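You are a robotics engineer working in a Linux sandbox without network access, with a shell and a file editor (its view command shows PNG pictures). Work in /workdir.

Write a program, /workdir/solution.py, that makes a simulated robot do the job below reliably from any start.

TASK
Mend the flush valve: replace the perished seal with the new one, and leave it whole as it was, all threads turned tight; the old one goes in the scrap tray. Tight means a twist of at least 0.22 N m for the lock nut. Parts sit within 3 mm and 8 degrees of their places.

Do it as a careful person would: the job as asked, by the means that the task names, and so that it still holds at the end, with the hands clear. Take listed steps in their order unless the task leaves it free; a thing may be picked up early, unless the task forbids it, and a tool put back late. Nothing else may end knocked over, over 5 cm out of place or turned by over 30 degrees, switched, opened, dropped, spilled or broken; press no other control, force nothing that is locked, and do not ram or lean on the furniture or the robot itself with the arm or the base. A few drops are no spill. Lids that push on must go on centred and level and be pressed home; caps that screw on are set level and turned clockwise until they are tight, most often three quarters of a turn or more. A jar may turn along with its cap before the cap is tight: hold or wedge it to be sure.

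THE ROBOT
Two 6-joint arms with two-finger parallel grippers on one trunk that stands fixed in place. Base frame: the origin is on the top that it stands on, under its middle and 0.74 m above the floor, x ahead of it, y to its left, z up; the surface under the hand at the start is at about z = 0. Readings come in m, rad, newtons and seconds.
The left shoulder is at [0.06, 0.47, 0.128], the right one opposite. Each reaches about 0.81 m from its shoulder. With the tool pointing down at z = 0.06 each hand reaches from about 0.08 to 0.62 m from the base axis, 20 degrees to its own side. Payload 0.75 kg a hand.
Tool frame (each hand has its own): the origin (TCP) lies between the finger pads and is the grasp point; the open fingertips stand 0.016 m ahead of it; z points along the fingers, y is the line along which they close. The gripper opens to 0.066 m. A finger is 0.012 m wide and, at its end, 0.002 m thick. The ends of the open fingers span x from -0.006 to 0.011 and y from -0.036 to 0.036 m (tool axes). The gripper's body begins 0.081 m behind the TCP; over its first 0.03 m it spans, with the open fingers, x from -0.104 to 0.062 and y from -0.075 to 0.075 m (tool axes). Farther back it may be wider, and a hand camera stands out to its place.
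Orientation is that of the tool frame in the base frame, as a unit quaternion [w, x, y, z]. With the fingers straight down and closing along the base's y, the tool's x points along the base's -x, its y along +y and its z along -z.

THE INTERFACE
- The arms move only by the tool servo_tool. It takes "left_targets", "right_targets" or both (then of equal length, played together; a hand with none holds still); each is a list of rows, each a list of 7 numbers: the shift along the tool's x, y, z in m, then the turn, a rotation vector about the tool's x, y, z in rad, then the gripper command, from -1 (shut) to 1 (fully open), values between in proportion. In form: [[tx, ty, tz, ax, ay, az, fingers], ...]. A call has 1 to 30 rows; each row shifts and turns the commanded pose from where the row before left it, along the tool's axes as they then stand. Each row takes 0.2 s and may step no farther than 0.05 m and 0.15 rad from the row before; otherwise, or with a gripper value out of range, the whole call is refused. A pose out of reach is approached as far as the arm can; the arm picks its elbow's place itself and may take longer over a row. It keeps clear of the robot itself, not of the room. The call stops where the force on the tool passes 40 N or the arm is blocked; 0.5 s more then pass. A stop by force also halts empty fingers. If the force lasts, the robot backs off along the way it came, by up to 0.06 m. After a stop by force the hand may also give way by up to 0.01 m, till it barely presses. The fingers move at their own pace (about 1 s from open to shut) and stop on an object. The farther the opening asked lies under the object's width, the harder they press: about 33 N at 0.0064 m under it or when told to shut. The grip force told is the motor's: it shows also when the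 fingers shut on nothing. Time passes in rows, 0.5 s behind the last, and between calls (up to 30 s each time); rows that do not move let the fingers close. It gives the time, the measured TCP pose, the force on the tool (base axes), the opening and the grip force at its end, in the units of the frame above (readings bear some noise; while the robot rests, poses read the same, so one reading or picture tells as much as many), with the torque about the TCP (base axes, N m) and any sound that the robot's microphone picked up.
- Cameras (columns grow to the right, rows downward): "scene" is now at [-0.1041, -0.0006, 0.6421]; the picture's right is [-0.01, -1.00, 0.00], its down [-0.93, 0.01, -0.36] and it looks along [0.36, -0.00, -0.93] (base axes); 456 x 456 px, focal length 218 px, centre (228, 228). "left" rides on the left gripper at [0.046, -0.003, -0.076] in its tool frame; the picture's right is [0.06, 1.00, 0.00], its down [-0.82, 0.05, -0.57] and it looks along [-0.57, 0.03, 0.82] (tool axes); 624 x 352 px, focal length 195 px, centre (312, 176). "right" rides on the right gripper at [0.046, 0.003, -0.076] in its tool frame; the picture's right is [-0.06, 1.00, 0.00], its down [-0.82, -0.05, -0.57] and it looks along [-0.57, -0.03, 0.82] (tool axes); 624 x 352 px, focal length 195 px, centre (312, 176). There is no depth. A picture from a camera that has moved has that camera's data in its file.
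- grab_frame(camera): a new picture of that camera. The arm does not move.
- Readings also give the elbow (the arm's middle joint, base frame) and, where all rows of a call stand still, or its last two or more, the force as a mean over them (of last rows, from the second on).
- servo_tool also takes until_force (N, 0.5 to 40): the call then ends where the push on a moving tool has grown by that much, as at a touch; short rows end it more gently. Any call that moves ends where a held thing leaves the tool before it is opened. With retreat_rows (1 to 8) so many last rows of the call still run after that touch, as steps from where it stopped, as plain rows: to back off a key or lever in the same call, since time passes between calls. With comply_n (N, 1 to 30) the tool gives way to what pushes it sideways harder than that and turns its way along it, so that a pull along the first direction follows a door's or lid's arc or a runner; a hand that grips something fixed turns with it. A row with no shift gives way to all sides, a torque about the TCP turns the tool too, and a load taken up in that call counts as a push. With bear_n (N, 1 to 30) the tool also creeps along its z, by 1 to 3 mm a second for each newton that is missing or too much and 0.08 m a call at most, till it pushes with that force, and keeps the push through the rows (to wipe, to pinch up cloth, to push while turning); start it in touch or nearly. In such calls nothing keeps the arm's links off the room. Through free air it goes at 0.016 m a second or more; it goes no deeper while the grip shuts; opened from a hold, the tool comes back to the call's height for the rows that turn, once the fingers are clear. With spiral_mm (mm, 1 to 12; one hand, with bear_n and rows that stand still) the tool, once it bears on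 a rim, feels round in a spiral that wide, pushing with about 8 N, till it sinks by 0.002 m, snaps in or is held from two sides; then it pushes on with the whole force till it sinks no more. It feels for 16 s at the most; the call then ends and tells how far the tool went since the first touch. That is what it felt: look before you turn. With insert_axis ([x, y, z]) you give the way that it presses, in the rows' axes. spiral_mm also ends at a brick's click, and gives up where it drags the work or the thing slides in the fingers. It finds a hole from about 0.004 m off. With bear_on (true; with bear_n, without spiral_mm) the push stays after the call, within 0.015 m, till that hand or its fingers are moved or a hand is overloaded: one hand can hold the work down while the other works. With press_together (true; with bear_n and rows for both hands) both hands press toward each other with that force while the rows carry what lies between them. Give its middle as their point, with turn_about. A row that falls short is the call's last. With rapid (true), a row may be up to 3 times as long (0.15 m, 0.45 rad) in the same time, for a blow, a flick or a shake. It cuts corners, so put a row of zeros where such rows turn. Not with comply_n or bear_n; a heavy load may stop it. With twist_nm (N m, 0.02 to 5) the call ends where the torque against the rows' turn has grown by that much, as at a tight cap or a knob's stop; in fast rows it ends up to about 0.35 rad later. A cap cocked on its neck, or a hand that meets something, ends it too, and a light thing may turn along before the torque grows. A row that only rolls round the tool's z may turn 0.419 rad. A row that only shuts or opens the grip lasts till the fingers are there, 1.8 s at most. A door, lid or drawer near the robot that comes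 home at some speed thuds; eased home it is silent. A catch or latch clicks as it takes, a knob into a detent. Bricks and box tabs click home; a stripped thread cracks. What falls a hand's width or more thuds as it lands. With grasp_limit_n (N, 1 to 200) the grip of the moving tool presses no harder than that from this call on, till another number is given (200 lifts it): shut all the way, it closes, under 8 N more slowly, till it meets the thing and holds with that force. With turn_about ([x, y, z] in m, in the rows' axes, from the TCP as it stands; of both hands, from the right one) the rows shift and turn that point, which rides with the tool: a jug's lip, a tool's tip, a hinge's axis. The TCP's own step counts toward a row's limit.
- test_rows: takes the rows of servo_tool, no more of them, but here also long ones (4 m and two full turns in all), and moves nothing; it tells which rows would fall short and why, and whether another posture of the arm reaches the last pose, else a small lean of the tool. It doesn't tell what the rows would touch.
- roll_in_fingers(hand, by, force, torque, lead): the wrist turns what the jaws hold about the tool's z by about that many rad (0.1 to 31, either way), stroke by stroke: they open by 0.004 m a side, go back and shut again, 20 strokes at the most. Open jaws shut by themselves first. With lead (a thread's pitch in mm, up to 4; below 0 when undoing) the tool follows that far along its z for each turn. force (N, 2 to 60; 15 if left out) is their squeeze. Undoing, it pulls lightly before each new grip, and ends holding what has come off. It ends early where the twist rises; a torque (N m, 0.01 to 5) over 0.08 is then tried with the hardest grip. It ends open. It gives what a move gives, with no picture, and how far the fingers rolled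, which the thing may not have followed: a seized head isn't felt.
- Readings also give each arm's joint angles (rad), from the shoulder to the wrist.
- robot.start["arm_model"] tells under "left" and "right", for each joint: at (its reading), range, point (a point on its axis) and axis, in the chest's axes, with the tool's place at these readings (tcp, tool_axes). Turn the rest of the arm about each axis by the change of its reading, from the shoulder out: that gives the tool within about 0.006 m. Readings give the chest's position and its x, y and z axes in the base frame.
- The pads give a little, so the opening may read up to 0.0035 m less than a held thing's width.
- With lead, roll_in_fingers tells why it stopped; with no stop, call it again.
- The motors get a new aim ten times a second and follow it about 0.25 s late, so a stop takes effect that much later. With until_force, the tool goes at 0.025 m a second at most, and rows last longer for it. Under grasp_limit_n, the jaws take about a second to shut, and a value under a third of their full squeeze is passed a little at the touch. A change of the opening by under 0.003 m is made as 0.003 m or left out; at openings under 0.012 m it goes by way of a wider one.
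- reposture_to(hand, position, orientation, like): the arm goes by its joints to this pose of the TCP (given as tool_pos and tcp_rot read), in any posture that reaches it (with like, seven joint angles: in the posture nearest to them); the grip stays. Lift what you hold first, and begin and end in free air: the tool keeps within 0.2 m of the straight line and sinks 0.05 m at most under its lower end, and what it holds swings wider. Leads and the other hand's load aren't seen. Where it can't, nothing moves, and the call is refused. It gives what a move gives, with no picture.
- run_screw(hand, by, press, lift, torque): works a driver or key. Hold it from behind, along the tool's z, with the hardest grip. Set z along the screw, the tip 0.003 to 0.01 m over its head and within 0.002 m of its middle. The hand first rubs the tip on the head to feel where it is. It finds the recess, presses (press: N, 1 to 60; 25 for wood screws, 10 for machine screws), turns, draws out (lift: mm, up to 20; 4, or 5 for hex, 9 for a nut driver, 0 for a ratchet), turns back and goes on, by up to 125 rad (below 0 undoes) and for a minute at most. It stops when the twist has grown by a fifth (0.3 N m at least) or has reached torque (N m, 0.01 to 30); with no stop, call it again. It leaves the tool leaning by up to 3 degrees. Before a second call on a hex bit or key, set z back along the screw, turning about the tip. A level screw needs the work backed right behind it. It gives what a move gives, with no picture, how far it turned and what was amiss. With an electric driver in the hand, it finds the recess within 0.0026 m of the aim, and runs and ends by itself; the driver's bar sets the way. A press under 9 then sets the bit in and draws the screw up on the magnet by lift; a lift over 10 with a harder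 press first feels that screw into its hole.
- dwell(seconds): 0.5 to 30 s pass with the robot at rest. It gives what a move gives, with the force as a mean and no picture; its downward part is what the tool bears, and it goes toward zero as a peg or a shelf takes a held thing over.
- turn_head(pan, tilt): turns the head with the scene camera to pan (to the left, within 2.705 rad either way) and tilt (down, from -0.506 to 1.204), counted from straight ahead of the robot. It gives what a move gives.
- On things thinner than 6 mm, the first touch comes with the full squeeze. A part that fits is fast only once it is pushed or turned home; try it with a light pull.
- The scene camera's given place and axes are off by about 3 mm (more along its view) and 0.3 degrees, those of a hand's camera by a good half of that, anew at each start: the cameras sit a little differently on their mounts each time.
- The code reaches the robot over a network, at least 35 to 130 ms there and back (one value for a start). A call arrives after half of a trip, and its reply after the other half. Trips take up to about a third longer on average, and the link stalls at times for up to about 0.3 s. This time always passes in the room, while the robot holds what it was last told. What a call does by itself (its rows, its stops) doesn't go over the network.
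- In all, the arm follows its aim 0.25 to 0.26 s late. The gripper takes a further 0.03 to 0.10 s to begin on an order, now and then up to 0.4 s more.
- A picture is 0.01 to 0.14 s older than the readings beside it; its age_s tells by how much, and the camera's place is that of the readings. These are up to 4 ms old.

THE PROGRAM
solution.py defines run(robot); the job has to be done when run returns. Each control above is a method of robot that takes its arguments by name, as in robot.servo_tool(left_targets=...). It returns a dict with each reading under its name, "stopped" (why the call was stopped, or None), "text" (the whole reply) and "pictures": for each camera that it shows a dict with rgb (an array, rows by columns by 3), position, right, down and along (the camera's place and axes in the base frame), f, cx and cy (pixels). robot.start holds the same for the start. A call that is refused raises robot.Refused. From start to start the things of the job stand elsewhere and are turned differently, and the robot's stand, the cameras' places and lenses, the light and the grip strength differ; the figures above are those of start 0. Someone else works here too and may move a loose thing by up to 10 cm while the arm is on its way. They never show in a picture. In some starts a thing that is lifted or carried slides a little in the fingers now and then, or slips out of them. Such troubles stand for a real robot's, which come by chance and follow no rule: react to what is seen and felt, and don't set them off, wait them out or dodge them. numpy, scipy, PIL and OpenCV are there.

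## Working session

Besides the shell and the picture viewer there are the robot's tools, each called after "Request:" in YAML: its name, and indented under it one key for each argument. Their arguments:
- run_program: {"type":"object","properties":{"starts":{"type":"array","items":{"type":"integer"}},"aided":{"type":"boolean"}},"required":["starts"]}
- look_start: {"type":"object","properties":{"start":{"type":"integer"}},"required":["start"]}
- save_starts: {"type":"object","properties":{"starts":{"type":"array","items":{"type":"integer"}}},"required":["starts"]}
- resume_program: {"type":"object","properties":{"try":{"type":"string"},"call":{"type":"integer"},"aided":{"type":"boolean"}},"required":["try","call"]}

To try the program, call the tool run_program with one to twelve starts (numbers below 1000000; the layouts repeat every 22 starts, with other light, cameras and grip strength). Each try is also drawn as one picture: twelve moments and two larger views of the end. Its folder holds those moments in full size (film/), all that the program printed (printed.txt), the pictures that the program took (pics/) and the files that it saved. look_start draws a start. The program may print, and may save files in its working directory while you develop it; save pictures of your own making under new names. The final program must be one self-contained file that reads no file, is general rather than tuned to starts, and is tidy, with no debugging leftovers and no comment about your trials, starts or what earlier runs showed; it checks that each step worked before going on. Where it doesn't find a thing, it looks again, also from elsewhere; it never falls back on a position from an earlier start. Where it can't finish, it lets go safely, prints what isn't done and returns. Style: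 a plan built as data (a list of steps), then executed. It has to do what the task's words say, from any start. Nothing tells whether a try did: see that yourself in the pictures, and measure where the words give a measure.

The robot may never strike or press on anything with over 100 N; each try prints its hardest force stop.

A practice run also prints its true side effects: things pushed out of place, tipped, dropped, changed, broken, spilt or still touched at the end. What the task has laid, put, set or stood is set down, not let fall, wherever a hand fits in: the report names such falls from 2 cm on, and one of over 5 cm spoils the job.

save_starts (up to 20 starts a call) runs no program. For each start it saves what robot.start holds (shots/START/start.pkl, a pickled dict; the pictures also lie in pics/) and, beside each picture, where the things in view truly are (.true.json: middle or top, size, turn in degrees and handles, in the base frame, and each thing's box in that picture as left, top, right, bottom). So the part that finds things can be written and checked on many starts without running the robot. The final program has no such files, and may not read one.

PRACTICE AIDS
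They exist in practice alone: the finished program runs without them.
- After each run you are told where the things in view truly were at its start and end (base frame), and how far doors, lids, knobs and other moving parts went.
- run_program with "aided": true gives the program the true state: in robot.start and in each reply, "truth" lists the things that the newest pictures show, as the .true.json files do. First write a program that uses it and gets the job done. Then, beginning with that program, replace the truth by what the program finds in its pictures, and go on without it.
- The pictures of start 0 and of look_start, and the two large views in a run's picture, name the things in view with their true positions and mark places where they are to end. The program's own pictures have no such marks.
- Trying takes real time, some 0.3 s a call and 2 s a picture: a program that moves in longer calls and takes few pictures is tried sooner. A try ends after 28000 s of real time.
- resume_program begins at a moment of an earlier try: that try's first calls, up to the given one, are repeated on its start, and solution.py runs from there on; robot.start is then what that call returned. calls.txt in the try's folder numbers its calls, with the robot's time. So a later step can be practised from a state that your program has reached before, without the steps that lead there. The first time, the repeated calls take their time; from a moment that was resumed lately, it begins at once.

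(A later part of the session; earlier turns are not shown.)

View /workdir/start0/pics/000_scene.png

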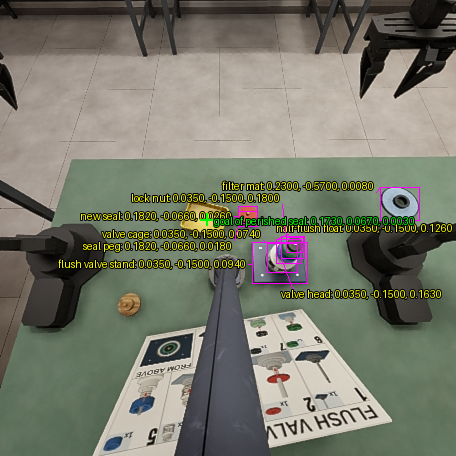

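```bash
cd /workdir; ls runs/012_start7 runs/012_start7/film; ls runs/012_start7/pics | wc -l; cat dev/h.py dev/mont.py dev/jd.py; cat /tmp/tf.py; cut -c1-200 runs/012_start7/printed.txt | head -150
```

```text
runs/012_start7:
calls.txt
film
film.png
pics
printed.txt
rec.pkl
solution.py

runs/012_start7/film:
00_0s.png
01_17s.png
02_52s.png
03_78s.png
04_101s.png
05_128s.png
06_182s.png
07_234s.png
08_289s.png
09_359s.png
10_491s.png
11_555s.png
184
# offline helpers
import pickle, glob, json, sys, os, time
for f in ('a_head', 'b_shapes', 'b_sizes', 'c_fit'): exec(open('/workdir/src/%s.py' % f).read())
np.set_printoptions(precision=2, suppress=True, linewidth=220)
def tile(ims, cols, path):
    h, w = max(i.shape[0] for i in ims), max(i.shape[1] for i in ims)
    W = np.zeros((h * ((len(ims) + cols - 1) // cols), w * cols, 3), np.uint8)
    for k, i in enumerate(ims): W[(k // cols) * h:(k // cols) * h + i.shape[0], (k % cols) * w:(k % cols) * w + i.shape[1]] = i
    cv2.imwrite(path, W[..., ::-1])
def draw(view, fits, sc=3, crop=None, text=''):
    im = cv2.resize(view.rgb, None, fx=sc, fy=sc, interpolation=cv2.INTER_CUBIC)
    m = cv2.resize(view.covered, None, fx=sc, fy=sc, interpolation=cv2.INTER_NEAREST)
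    im[cv2.morphologyEx(m, cv2.MORPH_GRADIENT, np.ones((2, 2))) > 0] = (255, 255, 0)
    for ft in fits:
        if not hasattr(ft, 'debug'): continue
        o, miss, st, found, step = ft.debug
        for (u, v), ok in zip(o.uv + o.normal * (o.slope @ step[:6])[:, None], found):
            cv2.circle(im, (int(round((u + .5) * sc - .5)), int(round((v + .5) * sc - .5))), 1, (255, 0, 255) if ok else (255, 0, 0) if 0 else (0, 255, 255), -1)
    if crop: im = im[crop[1] * sc:crop[3] * sc, crop[0] * sc:crop[2] * sc].copy()
    cv2.putText(im, text, (4, 14), cv2.FONT_HERSHEY_SIMPLEX, .5, (255, 255, 0), 1)
    return im
def load(run):
    L = pickle.load(open('/workdir/runs/%s/log.pkl' % run, 'rb'))['log']
    fs = [f for f in sorted(glob.glob('/workdir/runs/%s/pics/*.png' % run)) if not os.path.basename(f).startswith('000')]
    for e, f in zip(L, fs):
        e['file'] = f
        if 'rgb' not in e['pic']: e['pic']['rgb'] = cv2.imread(f)[..., ::-1].copy()
    return L
TN = {'nut': 'lock nut', 'head': 'valve head', 'float': 'half-flush float', 'cage': 'valve cage', 'tube': 'lift tube', 'old seal': 'perished seal', 'new seal': 'new seal', 'stand': 'flush valve stand', 'peg': 'seal peg', 'tray': 'scrap tray'}
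def tr(e, name):
    for t in e['truth']:
        if t['name'] == TN[name] and 'centre' in t: return t
FINGER_HULL = np.array([(9, 0, 16), (8, 3, 15), (-3, 0, 15), (-25, 6, -48), (8, 4, -25), (18, 23, -30), (20, 9, -54), (22, 45, -45), (-25, 45, -60)]) * MM
def cover_fingers(view, tool, w):
    for s in (-1, 1): view.cover(tool.carry((FINGER_HULL + [0, w / 2, 0]) * [1, s, 1]), 2)
import sys
from PIL import Image, ImageDraw
# usage: mont.py out cols scale [crop l,t,r,b | -] files...
out, cols, sc, crop = sys.argv[1], int(sys.argv[2]), float(sys.argv[3]), sys.argv[4]
ims = []
for f in sys.argv[5:]:
    im = Image.open(f).convert('RGB')
    if crop != '-': im = im.crop(tuple(int(v) for v in crop.split(',')))
    im = im.resize((int(im.width*sc), int(im.height*sc)), Image.BICUBIC)
    ImageDraw.Draw(im).text((3,3), f.replace('runs/','').replace('pics/','')[-40:], fill=(255,255,0))
    ims.append(im)
w = max(i.width for i in ims); h = max(i.height for i in ims)
W = Image.new('RGB', (w*cols, h*((len(ims)+cols-1)//cols)))
for k, im in enumerate(ims): W.paste(im, ((k%cols)*w, (k//cols)*h))
W.save(out)
# joint data from recorded runs
import pickle, sys
for f in ('a_head', 'b_shapes', 'b_sizes', 'c_fit', 'f_arm'): exec(open('/workdir/src/%s.py' % f).read())
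np.set_printoptions(precision=2, suppress=True, linewidth=220)
def jdata(run, hand='right'):
    d = pickle.load(open('/workdir/runs/%s/rec.pkl' % run, 'rb')); st = d['start']; ch = Chain(st, hand)
    q = np.array(st[hand + '_joint angles'])[JOINTS]; cmd = ch.forward(q)[0]; aim = q; out = []; epoch = 0
    for i, (n, kw, r) in enumerate(d['log']):
        if n != 'servo_tool' or hand + '_targets' not in kw: continue
        aims = [aim]
        for row in kw[hand + '_targets']:
            cmd = cmd @ Pose(row[:3], turn(row[3:6])); aim = ch.inverse(cmd, aim); aims.append(aim)
        q1 = np.array(r[hand + '_joint angles'])[JOINTS]; tool, J, _ = ch.forward(q1)
        if r['stopped']: cmd = tool; aim = q1; epoch += 1
        F, T = np.array(r[hand + '_contact_force']), np.array(r[hand + '_ft_torque'])
        rd = Pose(r[hand + '_tool_pos'], Rotation.from_quat(np.roll(r[hand + '_tcp_rot'], -1)).as_matrix())
        out.append(dict(call=i + 1, q0=q, q=q1, aims=np.array(aims), aim=aim, tau=-J.T @ np.r_[F, T], F=F, T=T, stopped=r['stopped'], epoch=epoch, gf=r[hand + '_grip_force'], J=J, tool=tool, loads=ch.loads(q1), fk=rd.minus(tool), t=r['time_s']))
        q = q1
    return ch, out
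def scatter(panels, cols, path='/tmp/a.png', size=(330, 260)):
    W, H = size; im = np.full((H * ((len(panels) + cols - 1) // cols), W * cols, 3), 255, np.uint8)
    for k, (title, x, y, *lim) in enumerate(panels):
        x, y = np.array(x), np.array(y); ox, oy = (k % cols) * W, (k // cols) * H
        lx, ly = lim if lim else (abs(x).max() * 1.05, abs(y).max() * 1.05)
        cv2.rectangle(im, (ox, oy), (ox + W - 1, oy + H - 1), (0, 0, 0)); cv2.line(im, (ox + W // 2, oy), (ox + W // 2, oy + H), (200, 200, 200)); cv2.line(im, (ox, oy + H // 2), (ox + W, oy + H // 2), (200, 200, 200))
        for a, b in zip(x, y):
            if abs(a) < lx and abs(b) < ly: cv2.circle(im, (int(ox + W / 2 * (1 + a / lx)), int(oy + H / 2 * (1 - b / ly))), 1, (200, 0, 0), -1)
        cv2.putText(im, '%s x+-%.3g y+-%.3g' % (title, lx, ly), (ox + 4, oy + 14), cv2.FONT_HERSHEY_SIMPLEX, .42, (0, 0, 200), 1)
    cv2.imwrite(path, im)
import pickle, glob, json, sys, os, time
for f in ('a_head', 'b_shapes', 'b_sizes', 'c_fit','d_find'): exec(open('/workdir/src/%s.py' % f).read())
np.set_printoptions(precision=1, suppress=True, linewidth=220)
ims=[]
ON=['old seal','tube','cage','float','head','nut']
for s in range(40):
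    st=pickle.load(open('/workdir/shots/%d/start.pkl'%s,'rb')); p=st['pictures']['scene']; v=View(p,camera_pose(p))
    T={t['name']:t for t in json.load(open('/workdir/shots/%d/pics/000_scene.true.json'%s))['things']}
    out=[]
    for name,tn,r,h,z in (('stand','lock nut',.065,.014,0),('new seal','new seal',.029,.025,.0243),('tray','scrap tray',.055,.015,0)):
        P=patches(v,name,r,h); t=T[tn]; c=np.array(t.get('centre',t.get('top')))
        stack=[(SHAPES[name],0)]+([(SHAPES[n],PARTS[n].seat) for n in ON] if name=='stand' else [])
        res=[]
        for pl in P:
            fits=[Fit(v,stack,upright(pl+z*UP,y),spread(.010,.003,.005,12*DEG)) for y in (np.arange(-90,90,22.5)*DEG if name!='new seal' else [0])]
            f=max(fits,key=lambda f:f.overall); res.append((f.overall,f,pl))
        res.sort(key=lambda x:-x[0]); f=res[0][1]
        out.append('%s %s e0%s e%s y%.0f/%.0f'%(name,np.array([r[0]*100 for r in res]).round(),(res[0][2]-c)[:2]*1e3,(f.pose.p-c)[:2]*1e3,f.pose.yaw()/DEG,t['yaw']))
    print(s,*out,sep=' | ')
    if s<24: 
        room=elbow_room(v); ims.append(np.dstack([np.clip(room/.1*255,0,255).astype(np.uint8)[::-1,::-1]]*3))
W=np.vstack([np.hstack(ims[i:i+4]) for i in range(0,24,4)]); cv2.imwrite('/tmp/m1.png',W)
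[0 0s] mount right ov0.99 sh0.99 su1 n210 [ 44.6   3.2 -75.9]
[0 0s] mount left ov0.99 sh0.96 su1 n210 [ 47.1  -3.3 -75. ]
[0 0s] STEP 0 survey table real 0 offsets [ 0.  0. 10.  0.  0.  0.] flex [ 0.  0. -2.  0.  8.  0.] mount [0. 0. 0. 0. 0. 0.]
[1 -1s]   search stand True [  32.9 -152.5    0. ] y-0 t0.0 T(35 -150 0 y90 t0)
[1 -1s]   search new seal True [151.7 -64.8  24.3] y-0 t0.0 T(156 -64 24 y80 t0)
[1 -1s]   search tray True [159.2 154.9   0. ] y82 t0.0 
[1 -1s] STEP 1 unscrew nut real 3 offsets [ 0.  0. 10.  0.  0.  0.] flex [ 0.  0. -2.  0.  8.  0.] mount [0. 0. 0. 0. 0. 0.]
[2 5s]   move [  32.9 -152.5  236. ] miss [-1.6  0.5 -4.3] F [-0.1 -5.5 -3.5] 
[3 -1s]   sight stand True ov0.97 sh0.70 su1 n543 moved [3.8 4.6 0.9] [  33.  -149.3    0. ] y1 t0.0 T(35 -150 0 y90 t0)
[4 6s]   move [  33.  -149.3  216. ] miss [ 3.9 -0.3 -0. ] F [-0.8  0.1  3.1] 
[5 -1s]   sight stand True ov0.97 sh0.71 su7 n523 moved [0.8 0.  0.1] [  32.7 -149.9    0. ] y2 t0.0 T(35 -150 0 y90 t0)
[6 7s]   move [  32.6 -149.9  191. ] miss [-0.3 -0.4 -0.3] F [1.6 0.4 3.2] 
[7 -1s]   sight stand True ov0.96 sh0.73 su3 n507 moved [-0.5  0.2  0.4] [  32.4 -149.9    0. ] y1 t0.0 T(35 -150 0 y90 t0)
[7 -1s]   settle 0 calls [ 0.1 -0.5 -0.7] -> [ 0.1 -0.5 -0.7] lean [-3.3 -3.2 -0.3]
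[9 -1s]   sight stand True ov0.97 sh0.68 su2 n489 moved [-0.3 -0.5 -0.2] [  32.5 -150.1    0. ] y1 t0.0 T(35 -150 0 y90 t0)
[9 -1s]   gauge nut True ov0.90 sh0.61 su3 n88 z 173.0 -> 172.3 T(35 -150 173 y90 t0)
[10 10s]   move [  32.4 -150.   190.3] miss [1.4 0.1 1. ] F [-1.4  0.  -3.7] 
[14 13s]   settle 5 calls [-0.4 -0.3 -1.7] -> [ 0.  -0.9  1.1] lean [-6.3  6.  -8.2]
[15 15s]   take nut w 0.0301 gf 25.7 F [ 0.7 -2.4  0.1] T [-7. 25.  0.]
[16 16s]   move* [  32.9 -150.8  187.3] miss [-0.   0.3  4.1] F [-0.4  1.1 15.2] foot 172.4
[17 17s]   roll -0.250 {'pace': 0.06} got -0.243 F [-0.1 -0.8  9.3] T [-14.   7. -22.] w 0.0301
[18 -1s]   load nut ov0.90 sh0.56 su2 n67 grip [ 0.5 -0.  19.1] [ 1.7 -0.4] [  32.2 -150.2  172.2] y15 t1.2 T(35 -150 173 y103 t0)
[18 -1s]   sight stand True ov0.97 sh0.74 su1 n350 moved [-0.3 -0.1 -0.2] [  32.1 -150.1   -0.1] y1 t0.1 T(35 -150 0 y90 t0)
[20 22s]   roll -5.555 {} got -5.538 F [0.  1.8 1.6] T [ -2.  14. -11.] w 0.0301
[23 -1s]   sight stand True ov0.96 sh0.68 su2 n486 moved [ 0.2 -0.4 -0.2] [  32.3 -150.4   -0.1] y1 t0.1 T(35 -150 0 y90 t0)
[23 -1s]   gauge nut True ov0.99 sh0.51 su37 n88 z 173.4 -> 173.5 T(35 -150 174 y62 t0)
[25 28s]   move [  32.4 -150.   191.4] miss [-0.1 -0.3  0.5] F [ 1.4 -5.2 -3. ] 
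[25 28s]   settle 2 calls [ 0.1 -0.8 -0. ] -> [-0.1 -0.3  0.5] lean [ 0.8 -2.3 -2.6]
[26 30s]   take nut w 0.0298 gf 31.6 F [ 1.4 -3.9 -0.6] T [12. 24.  6.]
[27 33s]   roll -5.796 {} got -5.781 F [ 1.5 -4.8  0.5] T [  9.   4. -11.] w 0.0298
[30 -1s]   sight stand True ov0.98 sh0.71 su2 n472 moved [0.1 0.4 0.3] [  32.4 -149.9    0. ] y1 t0.1 T(35 -150 0 y90 t0)
[30 -1s]   gauge nut True ov0.99 sh0.57 su2 n88 z 174.7 -> 175.0 T(35 -150 175 y34 t0)
[35 43s]   settle 5 calls [-0.6  0.4 -0.2] -> [ 0.3 -0.5 -0.2] lean [-3.2 -6.7 -6.5]
[36 44s]   take nut w 0.0301 gf 25.8 F [ 0.   1.8 -0.4] T [-1.  5.  5.]
[37 47s]   roll -5.782 {} got -5.771 F [-0.6 -0.5  1. ] T [ 21.  14. -13.] w 0.0301
[40 -1s]   sight stand True ov0.97 sh0.69 su4 n442 moved [ 0.1 -0.6 -0.3] [  32.4 -150.6   -0.2] y1 t0.2 T(35 -150 0 y90 t0)
[40 -1s]   gauge nut True ov0.99 sh0.54 su0 n88 z 176.2 -> 176.1 T(35 -150 176 y5 t0)
[41 53s]   settle 1 calls [ 0.1 -1.5 -0.6] -> [-0.5 -0.1  0. ] lean [ 0.9 -2.2 -5.2]
[42 54s]   take nut w 0.0301 gf 26.3 F [0.6 1.5 0.8] T [-3.  9.  4.]
[43 58s]   roll -5.792 {} got -5.786 F [-1.6  1.   1.8] T [ 7. -2. -7.] w 0.0301
[46 -1s]   sight stand True ov0.97 sh0.68 su1 n442 moved [0.1 0.2 0.3] [  32.5 -150.4   -0. ] y1 t0.2 T(35 -150 0 y90 t0)
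[46 -1s]   gauge nut True ov0.94 sh0.57 su1 n88 z 177.3 -> 177.4 T(35 -150 178 y-24 t0)
[46 -1s]   settle 0 calls [ 0.3 -0.3 -0.9] -> [ 0.3 -0.3 -0.9] lean [ 3. -4. -0.]
[47 64s]   take nut w 0.0301 gf 25.8 F [ 0.4 -0.7  0.5] T [0. 5. 6.]
[48 67s]   roll -5.792 {} got -5.768 F [-0.7 -2.5  2.1] T [  8.  23. -11.] w 0.0301
[51 -1s]   sight stand True ov0.96 sh0.67 su0 n448 moved [-0.6 -0.   0. ] [  31.9 -150.5   -0. ] y1 t0.2 T(35 -150 0 y90 t0)
[51 -1s]   gauge nut True ov0.93 sh0.54 su1 n88 z 178.6 -> 178.5 T(35 -150 179 y-54 t0)
[52 73s]   settle 1 calls [ 0.2  0.5 -1.4] -> [ 0.2  0.1 -1.4] lean [ 6.8 -1.8 -5. ]
[53 74s]   take nut w 0.0301 gf 25.5 F [1.  2.7 0.4] T [-8. 10.  9.]
[54 78s]   roll -5.789 {} got -5.786 F [0.1 1.8 4. ] T [-11.  20. -14.] w 0.0301
[55 79s]   move* [  32.4 -150.5  199.1] miss [-0.4 -0.  -3. ] F [ -0.2   3.  -13.3] foot 179.4
[59 -1s]   sight stand True ov0.96 sh0.67 su1 n443 moved [ 0.5  0.1 -0.2] [  32.5 -150.4   -0.2] y1 t0.1 T(35 -150 0 y90 t0)
[59 -1s]   gauge nut True ov1.00 sh0.57 su1 n88 z 179.6 -> 179.7 T(35 -150 180 y-83 t0)
[60 85s]   settle 1 calls [-0.4 -0.9 -1.4] -> [-0.1  0.2 -1.4] lean [ 7.3  3.3 -6.7]
[61 86s]   take nut w 0.0301 gf 26.2 F [-0.9  1.1 -0.6] T [-6.  7.  0.]
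[62 90s]   roll -5.796 {} got -5.792 F [0.  1.4 1. ] T [-7.  2. -8.] w 0.0301
[63 91s]   move* [  33.2 -150.   199.8] miss [-0.4 -0.4  0.3] F [-0.2  1.  -4. ] foot 183.5
[64 92s]   move* [  32.8 -150.4  203. ] miss [ 0.  -0.5  0. ] F [ 0.6 -3.1 -3.1] foot 186.5
[64 92s] STEP 2 take_off nut real 500 offsets [ 3.1 -3.4 12.8 17.1 -2.5 -2.2] flex [ 0.  -0.  -1.   0.7  9.1 -0. ] mount [ 0.3  0.   0.  -0.4  2.  -0. ]
[65 92s]   move [  32.8 -149.8  217.1] miss [ 0.  -0.3 -0.9] F [-0.1 -2.  -4. ] foot 199.7
[66 93s]   move [  32.8 -149.8  216.4] miss [ 0.  -0.3 -0.2] F [-0.6 -1.4 -4.6] foot 199.7
[67 96s]   roll 2.897 {} got 2.888 F [ 0.3 -4.2 -3.2] T [10.  3.  6.] w 0.0301
[68 99s]   move [ 174.  -292.1   36.6] miss [ 0.2 -0.3  1.6] F [ 1.   4.5 -1.2] foot 21.6
[69 -1s]   load nut ov0.98 sh0.64 su1 n66 grip [-0.1  0.1 16.2] [-0.7 -0. ] [ 174.  -292.2   22. ] y129 t1.1 T(177 -293 23 y44 t1)
[70 100s]   move [ 173.9 -292.3   20.2] miss [0.2 0.9 0.6] F [-0.2  1.3  3.5] foot 4.6
[71 102s]   move* [ 173.9 -292.3   14.7] miss [0.7 0.6 1.1] F [-3.3 -2.3 11.1] foot -0.4
[73 105s]   move [ 175.5 -292.7   50.7] miss [1.  1.3 1.7] F [ 0.1  0.4 -4.1] 
[74 -1s]   sight nut True ov1.00 sh0.55 su1 n88 moved [-0.  -1.7 -0.3] [ 174.9 -292.4   -0. ] y130 t0.1 T(178 -293 0 y45 t0)
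[74 -1s] STEP 3 take_off head real 556 offsets [ 5.  -2.5 10.8 16.2 -2.5 -3.8] flex [ 0.   0.2 -1.   0.9  9.  -0. ] mount [ 0.3  0.  -0.  -0.3  2.1 -0. ]
[75 108s]   move [  32.1 -149.4  230. ] miss [-4.  -0.3 -4.7] F [ 1.2 -5.8 -3.8] 
[76 -1s]   sight stand True ov0.96 sh0.70 su1 n484 moved [ 0.6 -0.2 -0.6] [  32.6 -150.2   -0.3] y2 t0.2 T(35 -150 0 y90 t0)
[77 110s]   move [  32.6 -149.8  197.7] miss [ 2.2  0.2 -0.8] F [-1.5  7.1  2. ] 
[78 -1s]   sight stand True ov0.96 sh0.71 su3 n469 moved [0.3 0.2 0.7] [  32.8 -150.2   -0.2] y2 t0.1 T(35 -150 0 y90 t0)
[79 111s]   move [  32.7 -149.9  172.8] miss [-0.2  0.2 -0.9] F [0.7 0.  2.9] 
[80 -1s]   sight stand True ov0.97 sh0.72 su4 n463 moved [-0.8  0.   0.1] [  32.3 -150.2   -0.2] y2 t0.1 T(35 -150 0 y90 t0)
[80 -1s]   settle 0 calls [ 0.5  0.3 -1. ] -> [ 0.5  0.3 -1. ] lean [-2.3  1.9 -3.1]
[81 112s]   take head w 0.0448 gf 28.7 F [-0.1 -0.4  4.2] T [-10.   4.   5.]
[82 113s]   move [  32.6 -149.4  191.7] miss [-0.3  0.1  1.8] F [-0.9  0.8 -2.5] foot 174.5
[83 114s]   move [  32.7 -149.4  218.8] miss [ 0.2  0.1 -1.3] F [-0.4  1.1 -4.5] foot 198.6
[84 118s]   move [ 250.3 -283.7   39. ] miss [2.7 1.4 3.3] F [-4.4 -3.3  0.8] foot 23.3
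[85 -1s]   load head ov0.99 sh0.44 su1 n80 grip [ 0.3 -0.  18.5] [-0.9  0. ] [ 252.9 -282.1   23.8] y-19 t0.8 T(256 -284 24 y69 t2)
[86 120s]   move [ 250.  -284.    22.5] miss [-1.3 -0.3 -0.6] F [ 1.7 -0.3  2.7] foot 3.4
[87 121s]   move* [ 250. -284.   17.] miss [-1.   0.   1.1] F [-1.7  0.6  7.4] foot -0.4
[89 124s]   move [ 248.3 -284.7   53.1] miss [ 0.1 -0.7  1.8] F [ 0.4  0.4 -4.1] 
[90 -1s]   sight head True ov0.86 sh0.45 su1 n101 moved [ 0.4 -0.6 -0.6] [ 249.2 -284.4   -0.1] y-19 t0.1 T(252 -287 0 y69 t0)
[90 -1s] STEP 4 take_off float real 632 offsets [ 5.2 -4.2 10.3 17.2 -3.8 -7.2] flex [ 0.   0.1 -0.4  1.   9.  -0. ] mount [ 0.3  0.  -0.1 -0.4  1.9 -0. ]
[91 128s]   move [  32.  -150.2  230. ] miss [-1.6  0.8 -6.1] F [ 1.5 -4.8 -2.3] 
[92 -1s]   sight stand True ov0.95 sh0.68 su2 n558 moved [ 0.2 -0.3  0.1] [  32.2 -150.3   -0.1] y2 t0.0 T(35 -150 0 y90 t0)
[93 130s]   move [  32.4 -150.   159.9] miss [2.  0.9 0.5] F [-1.2  0.5  2.6] 
[94 -1s]   sight stand True ov0.98 sh0.69 su6 n496 moved [-0.9  0.6  0.8] [  31.7 -149.7   -0. ] y2 t0.1 T(35 -150 0 y90 t0)
[95 131s]   move [  31.9 -149.8  135. ] miss [-0.2 -0.5 -0.3] F [0.3 0.4 2.9] 
[96 -1s]   sight stand True ov0.93 sh0.68 su1 n476 moved [0.  0.2 0.3] [  31.6 -149.4   -0. ] y2 t0.1 T(35 -150 0 y90 t0)
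[96 -1s]   settle 0 calls [-0.1 -0.5 -0.6] -> [-0.1 -0.5 -0.6] lean [ 3.4 -0.6 -1.7]
[97 132s]   take float w 0.0547 gf 28.7 F [0.8 0.9 7.6] T [-16.   4.   2.]
[98 133s]   move [  31.7 -149.9  153.8] miss [ 0.1 -0.5 -0.7] F [ 0.1  0.4 -4.1] foot 133.3
[99 135s]   move [  31.7 -149.9  219.8] miss [-0.6  1.5  1.1] F [ 0.2  1.4 -3.6] foot 201.1
[100 140s]   move [ 237.6 -372.4   39.8] miss [1.4 3.  1.1] F [-5.  -1.1  0.9] foot 21.1
[101 -1s]   load float ov0.98 sh0.64 su0 n106 grip [-0.4  0.1 19.9] [-0.1 -0.2] [ 239.3 -368.7   21. ] y-19 t1.0 T(242 -372 21 y69 t1)
[102 141s]   move [ 237.7 -372.3   23.9] miss [-0.6 -0.3  0.1] F [ 1.2 -0.1  2.5] foot 4.1
[103 142s]   move* [ 237.7 -372.3   18.4] miss [-0.8 -0.5  0.7] F [-0.1 -0.2  7.4] foot -0.8
[105 145s]   move [ 237.1 -372.3   54.1] miss [-1.3 -0.5  3. ] F [ 0.1 -0.7 -3.9] 
[106 -1s]   sight float True ov1.00 sh0.71 su1 n125 moved [ 0.8  0.2 -0.4] [ 238.  -372.2   -0.1] y-19 t0.0 T(240 -375 0 y69 t0)
[106 -1s] STEP 5 take_off cage real 704 offsets [  4.4  -3.6  10.9  18.7  -5.1 -17.7] flex [ 0.   0.4 -0.8  1.1  9.1  0. ] mount [ 0.3  0.  -0.4 -0.4  1.9 -0.1]
[107 149s]   move [  31.7 -149.4  230. ] miss [-2.7 -0.3 -5.3] F [ 1.3 -5.8 -3.4] 
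[108 -1s]   sight stand True ov0.93 sh0.63 su0 n564 moved [-0.3  0.3 -0.1] [  31.4 -149.2    0. ] y2 t0.1 T(35 -150 0 y90 t0)
[109 151s]   move [  31.6 -149.4  142. ] miss [ 4.5  0.8 -1.6] F [0.  0.8 3.2] 
[110 -1s]   sight stand True ov0.93 sh0.67 su2 n481 moved [ 0.3 -0.2  0.5] [  31.5 -149.3    0.1] y2 t0.1 T(35 -150 0 y90 t0)
[111 152s]   move [  31.7 -149.4  117.1] miss [1.3 1.6 1.3] F [0.7 0.6 3.6] 
[112 -1s]   sight stand True ov0.92 sh0.62 su2 n402 moved [-0.1  0.2  0.3] [  31.4 -149.     0.1] y2 t0.1 T(35 -150 0 y90 t0)
[113 153s]   move [  31.6 -149.2  117.1] miss [ 0.4 -0.4 -0.9] F [0.7 2.6 0.6] 
[113 153s]   settle 1 calls [1.5 1.5 1. ] -> [ 0.4 -0.4 -0.9] lean [-7.8 -3.3  3.6]
[114 154s]   take cage w 0.047 gf 28.7 F [0.5 5.  2. ] T [-8. 10. -4.]
[115 155s]   move [  30.9 -148.9  136.3] miss [-0.1  0.4 -1.9] F [ 1.2  0.2 -3.9] foot 52.2
[116 159s]   move [  31.  -148.5  282.2] miss [-0.6 -0.7  0.1] F [ 0.1 -4.5 -5.1] foot 200.2
[117 164s]   move [ 341.4 -299.5  102.1] miss [-0.1  1.4  1.7] F [-0.2  0.7  2. ] foot 21.7
[118 -1s]   load cage ov0.93 sh0.74 su1 n148 grip [-1.   0.5 82.2] [ 0.4 -0.4] [ 342.  -296.9   21.6] y-32 t0.7 T(345 -301 22 y56 t1)
[119 165s]   move [ 341.6 -300.2   86.2] miss [0.9 0.5 1. ] F [ 1.1 -0.6  3.1] foot 5.0
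[120 166s]   move* [ 341.6 -300.2   80.7] miss [ 0.5 -0.1  0.4] F [ 0.  -0.9  1.9] foot -1.1
[122 169s]   move [ 342.4 -300.1  116.1] miss [ 1.5  1.2 -0. ] F [-0.1  0.9 -3. ] 
[123 -1s]   sight cage True ov0.92 sh0.80 su2 n186 moved [-0.3  0.1 -1. ] [ 342.2 -300.3   -0.1] y-32 t0.1 T(345 -304 0 y56 t0)
[123 -1s] STEP 6 take_off tube real 790 offsets [  3.7  -3.3  11.4  19.3  -4.9 -15.2] flex [ 0.   0.3 -1.   0.9  9.1  0. ] mount [ 0.3  0.  -0.4 -0.3  1.9 -0. ]
[124 173s]   move [  31.5 -149.6  230. ] miss [ 0.  -1.9 -2. ] F [ 0.5 -5.1 -3.1] 
[125 -1s]   sight stand True ov0.95 sh0.64 su1 n567 moved [-0.   0.5 -0.1] [  31.5 -148.9    0.2] y2 t0.1 T(35 -150 0 y90 t0)
[126 174s]   move [  31.8 -148.9  175. ] miss [2.1 0.1 1.1] F [-1.  -0.3  2.5] 
[127 -1s]   sight stand True ov0.96 sh0.63 su5 n536 moved [ 0.6 -0.5 -0.1] [  31.7 -149.2    0.3] y2 t0.1 T(35 -150 0 y90 t0)
[128 176s]   move [  31.8 -149.2  150.1] miss [-0.5  1.1  0.1] F [ 0.4 -0.2  3. ] 
[129 -1s]   sight stand True ov0.94 sh0.63 su4 n527 moved [-0.6  0.2  0.3] [  31.5 -149.     0.3] y2 t0.1 T(35 -150 0 y90 t0)
[130 177s]   settle 1 calls [ 0.1  0.9 -0.2] -> [ 0.2 -0.2 -1.3] lean [-3.3 -1.  -3.1]
[131 178s]   take tube w 0.0259 gf 28.5 F [-0.5 -0.4  0.2] T [ 9.  3. -2.]
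[132 179s]   move [  31.1 -149.1  169.6] miss [-0.2 -0.4 -1.8] F [ 0.8  1.  -4.6] foot 79.6
[133 182s]   move [  30.9 -148.9  288.5] miss [-0.6 -0.6 -0.4] F [ 1.7 -6.4 -5. ] foot 199.8
[134 188s]   move [ 325.4 -399.5  108.2] miss [0.6 1.2 1.6] F [0.2 0.9 2.1] foot 21.6
[135 -1s]   load tube ov0.97 sh0.82 su1 n128 grip [-1.2  0.7 88.7] [ 0.2 -0.6] [ 327.6 -396.3   21.2] y-49 t1.3 T(329 -401 21 y36 t2)
[136 189s]   move [ 325.  -400.1   92.7] miss [-0.7  0.8  1.1] F [0.4 0.2 2.4] foot 5.1
[137 190s]   move* [ 325.  -400.1   87.2] miss [ 0.6 -0.2  0.4] F [1.1 1.2 4.3] foot -1.1
[139 193s]   move [ 326.1 -399.9  122.5] miss [0.6 0.1 0.2] F [ 1.  -0.6 -4.4] 
[140 -1s]   sight tube True ov0.88 sh0.70 su1 n162 moved [-0.1 -0.1 -0.7] [ 326.7 -400.1   -0.1] y-48 t0.1 T(328 -404 0 y37 t0)
[140 -1s] STEP 7 pass_over old seal real 876 offsets [  3.3  -3.6  11.5  20.   -4.4 -11.3] flex [ 0.   0.4 -1.2  0.9  9.2  0. ] mount [ 0.4  0.  -0.4 -0.4  1.8 -0. ]
[141 198s]   move [  38.8 -148.8  230. ] miss [ 0.1  0.4 -2.1] F [-0.8 -6.6 -2.5] 
[142 -1s]   sight stand True ov0.98 sh0.67 su3 n552 moved [-0.2 -0.3 -0.7] [  31.2 -149.     0.3] y0 t0.1 T(35 -150 0 y90 t0)
[143 199s]   move [  38.9 -148.3  212.8] miss [ 0.8 -0.1 -1.4] F [0.5 0.8 2.6] 
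[144 -1s]   sight stand True ov0.98 sh0.66 su3 n545 moved [0.1 0.3 0.6] [  31.3 -148.8    0.3] y0 t0.1 T(35 -150 0 y90 t0)
[145 200s]   move [  39.  -148.1  142.8] miss [ 0.5 -0.6  1.1] F [0.4 0.1 2.3] 
[146 -1s]   sight stand True ov0.98 sh0.67 su1 n517 moved [ 0.2 -0.1 -0.3] [  31.4 -149.     0.3] y0 t0.1 T(35 -150 0 y90 t0)
[147 202s]   move [  39.1 -148.3   82.8] miss [ 0.4 -1.5 -0.8] F [-0.4  1.3  2.9] 
[148 -1s]   sight stand True ov0.97 sh0.67 su3 n379 moved [-0.3 -0.4  0.2] [  31.3 -148.9    0.3] y0 t0.1 T(35 -150 0 y90 t0)
[149 203s]   move [  39.3 -148.2   62.8] miss [ 2.5  1.7 -0.3] F [1.9 0.4 3.5] 
[150 -1s]   sight stand True ov0.95 sh0.71 su6 n352 moved [0.3 0.4 0.4] [  31.4 -148.6    0.3] y0 t0.1 T(35 -150 0 y90 t0)
[151 204s]   move [  39.5 -147.9   62.8] miss [-0.5 -0.5 -1.5] F [ 1.7  6.1 -2. ] 
[151 204s]   settle 1 calls [ 2.1  1.3 -0.6] -> [-0.5 -0.5 -1.5] lean [0.3 0.9 4.3]
```

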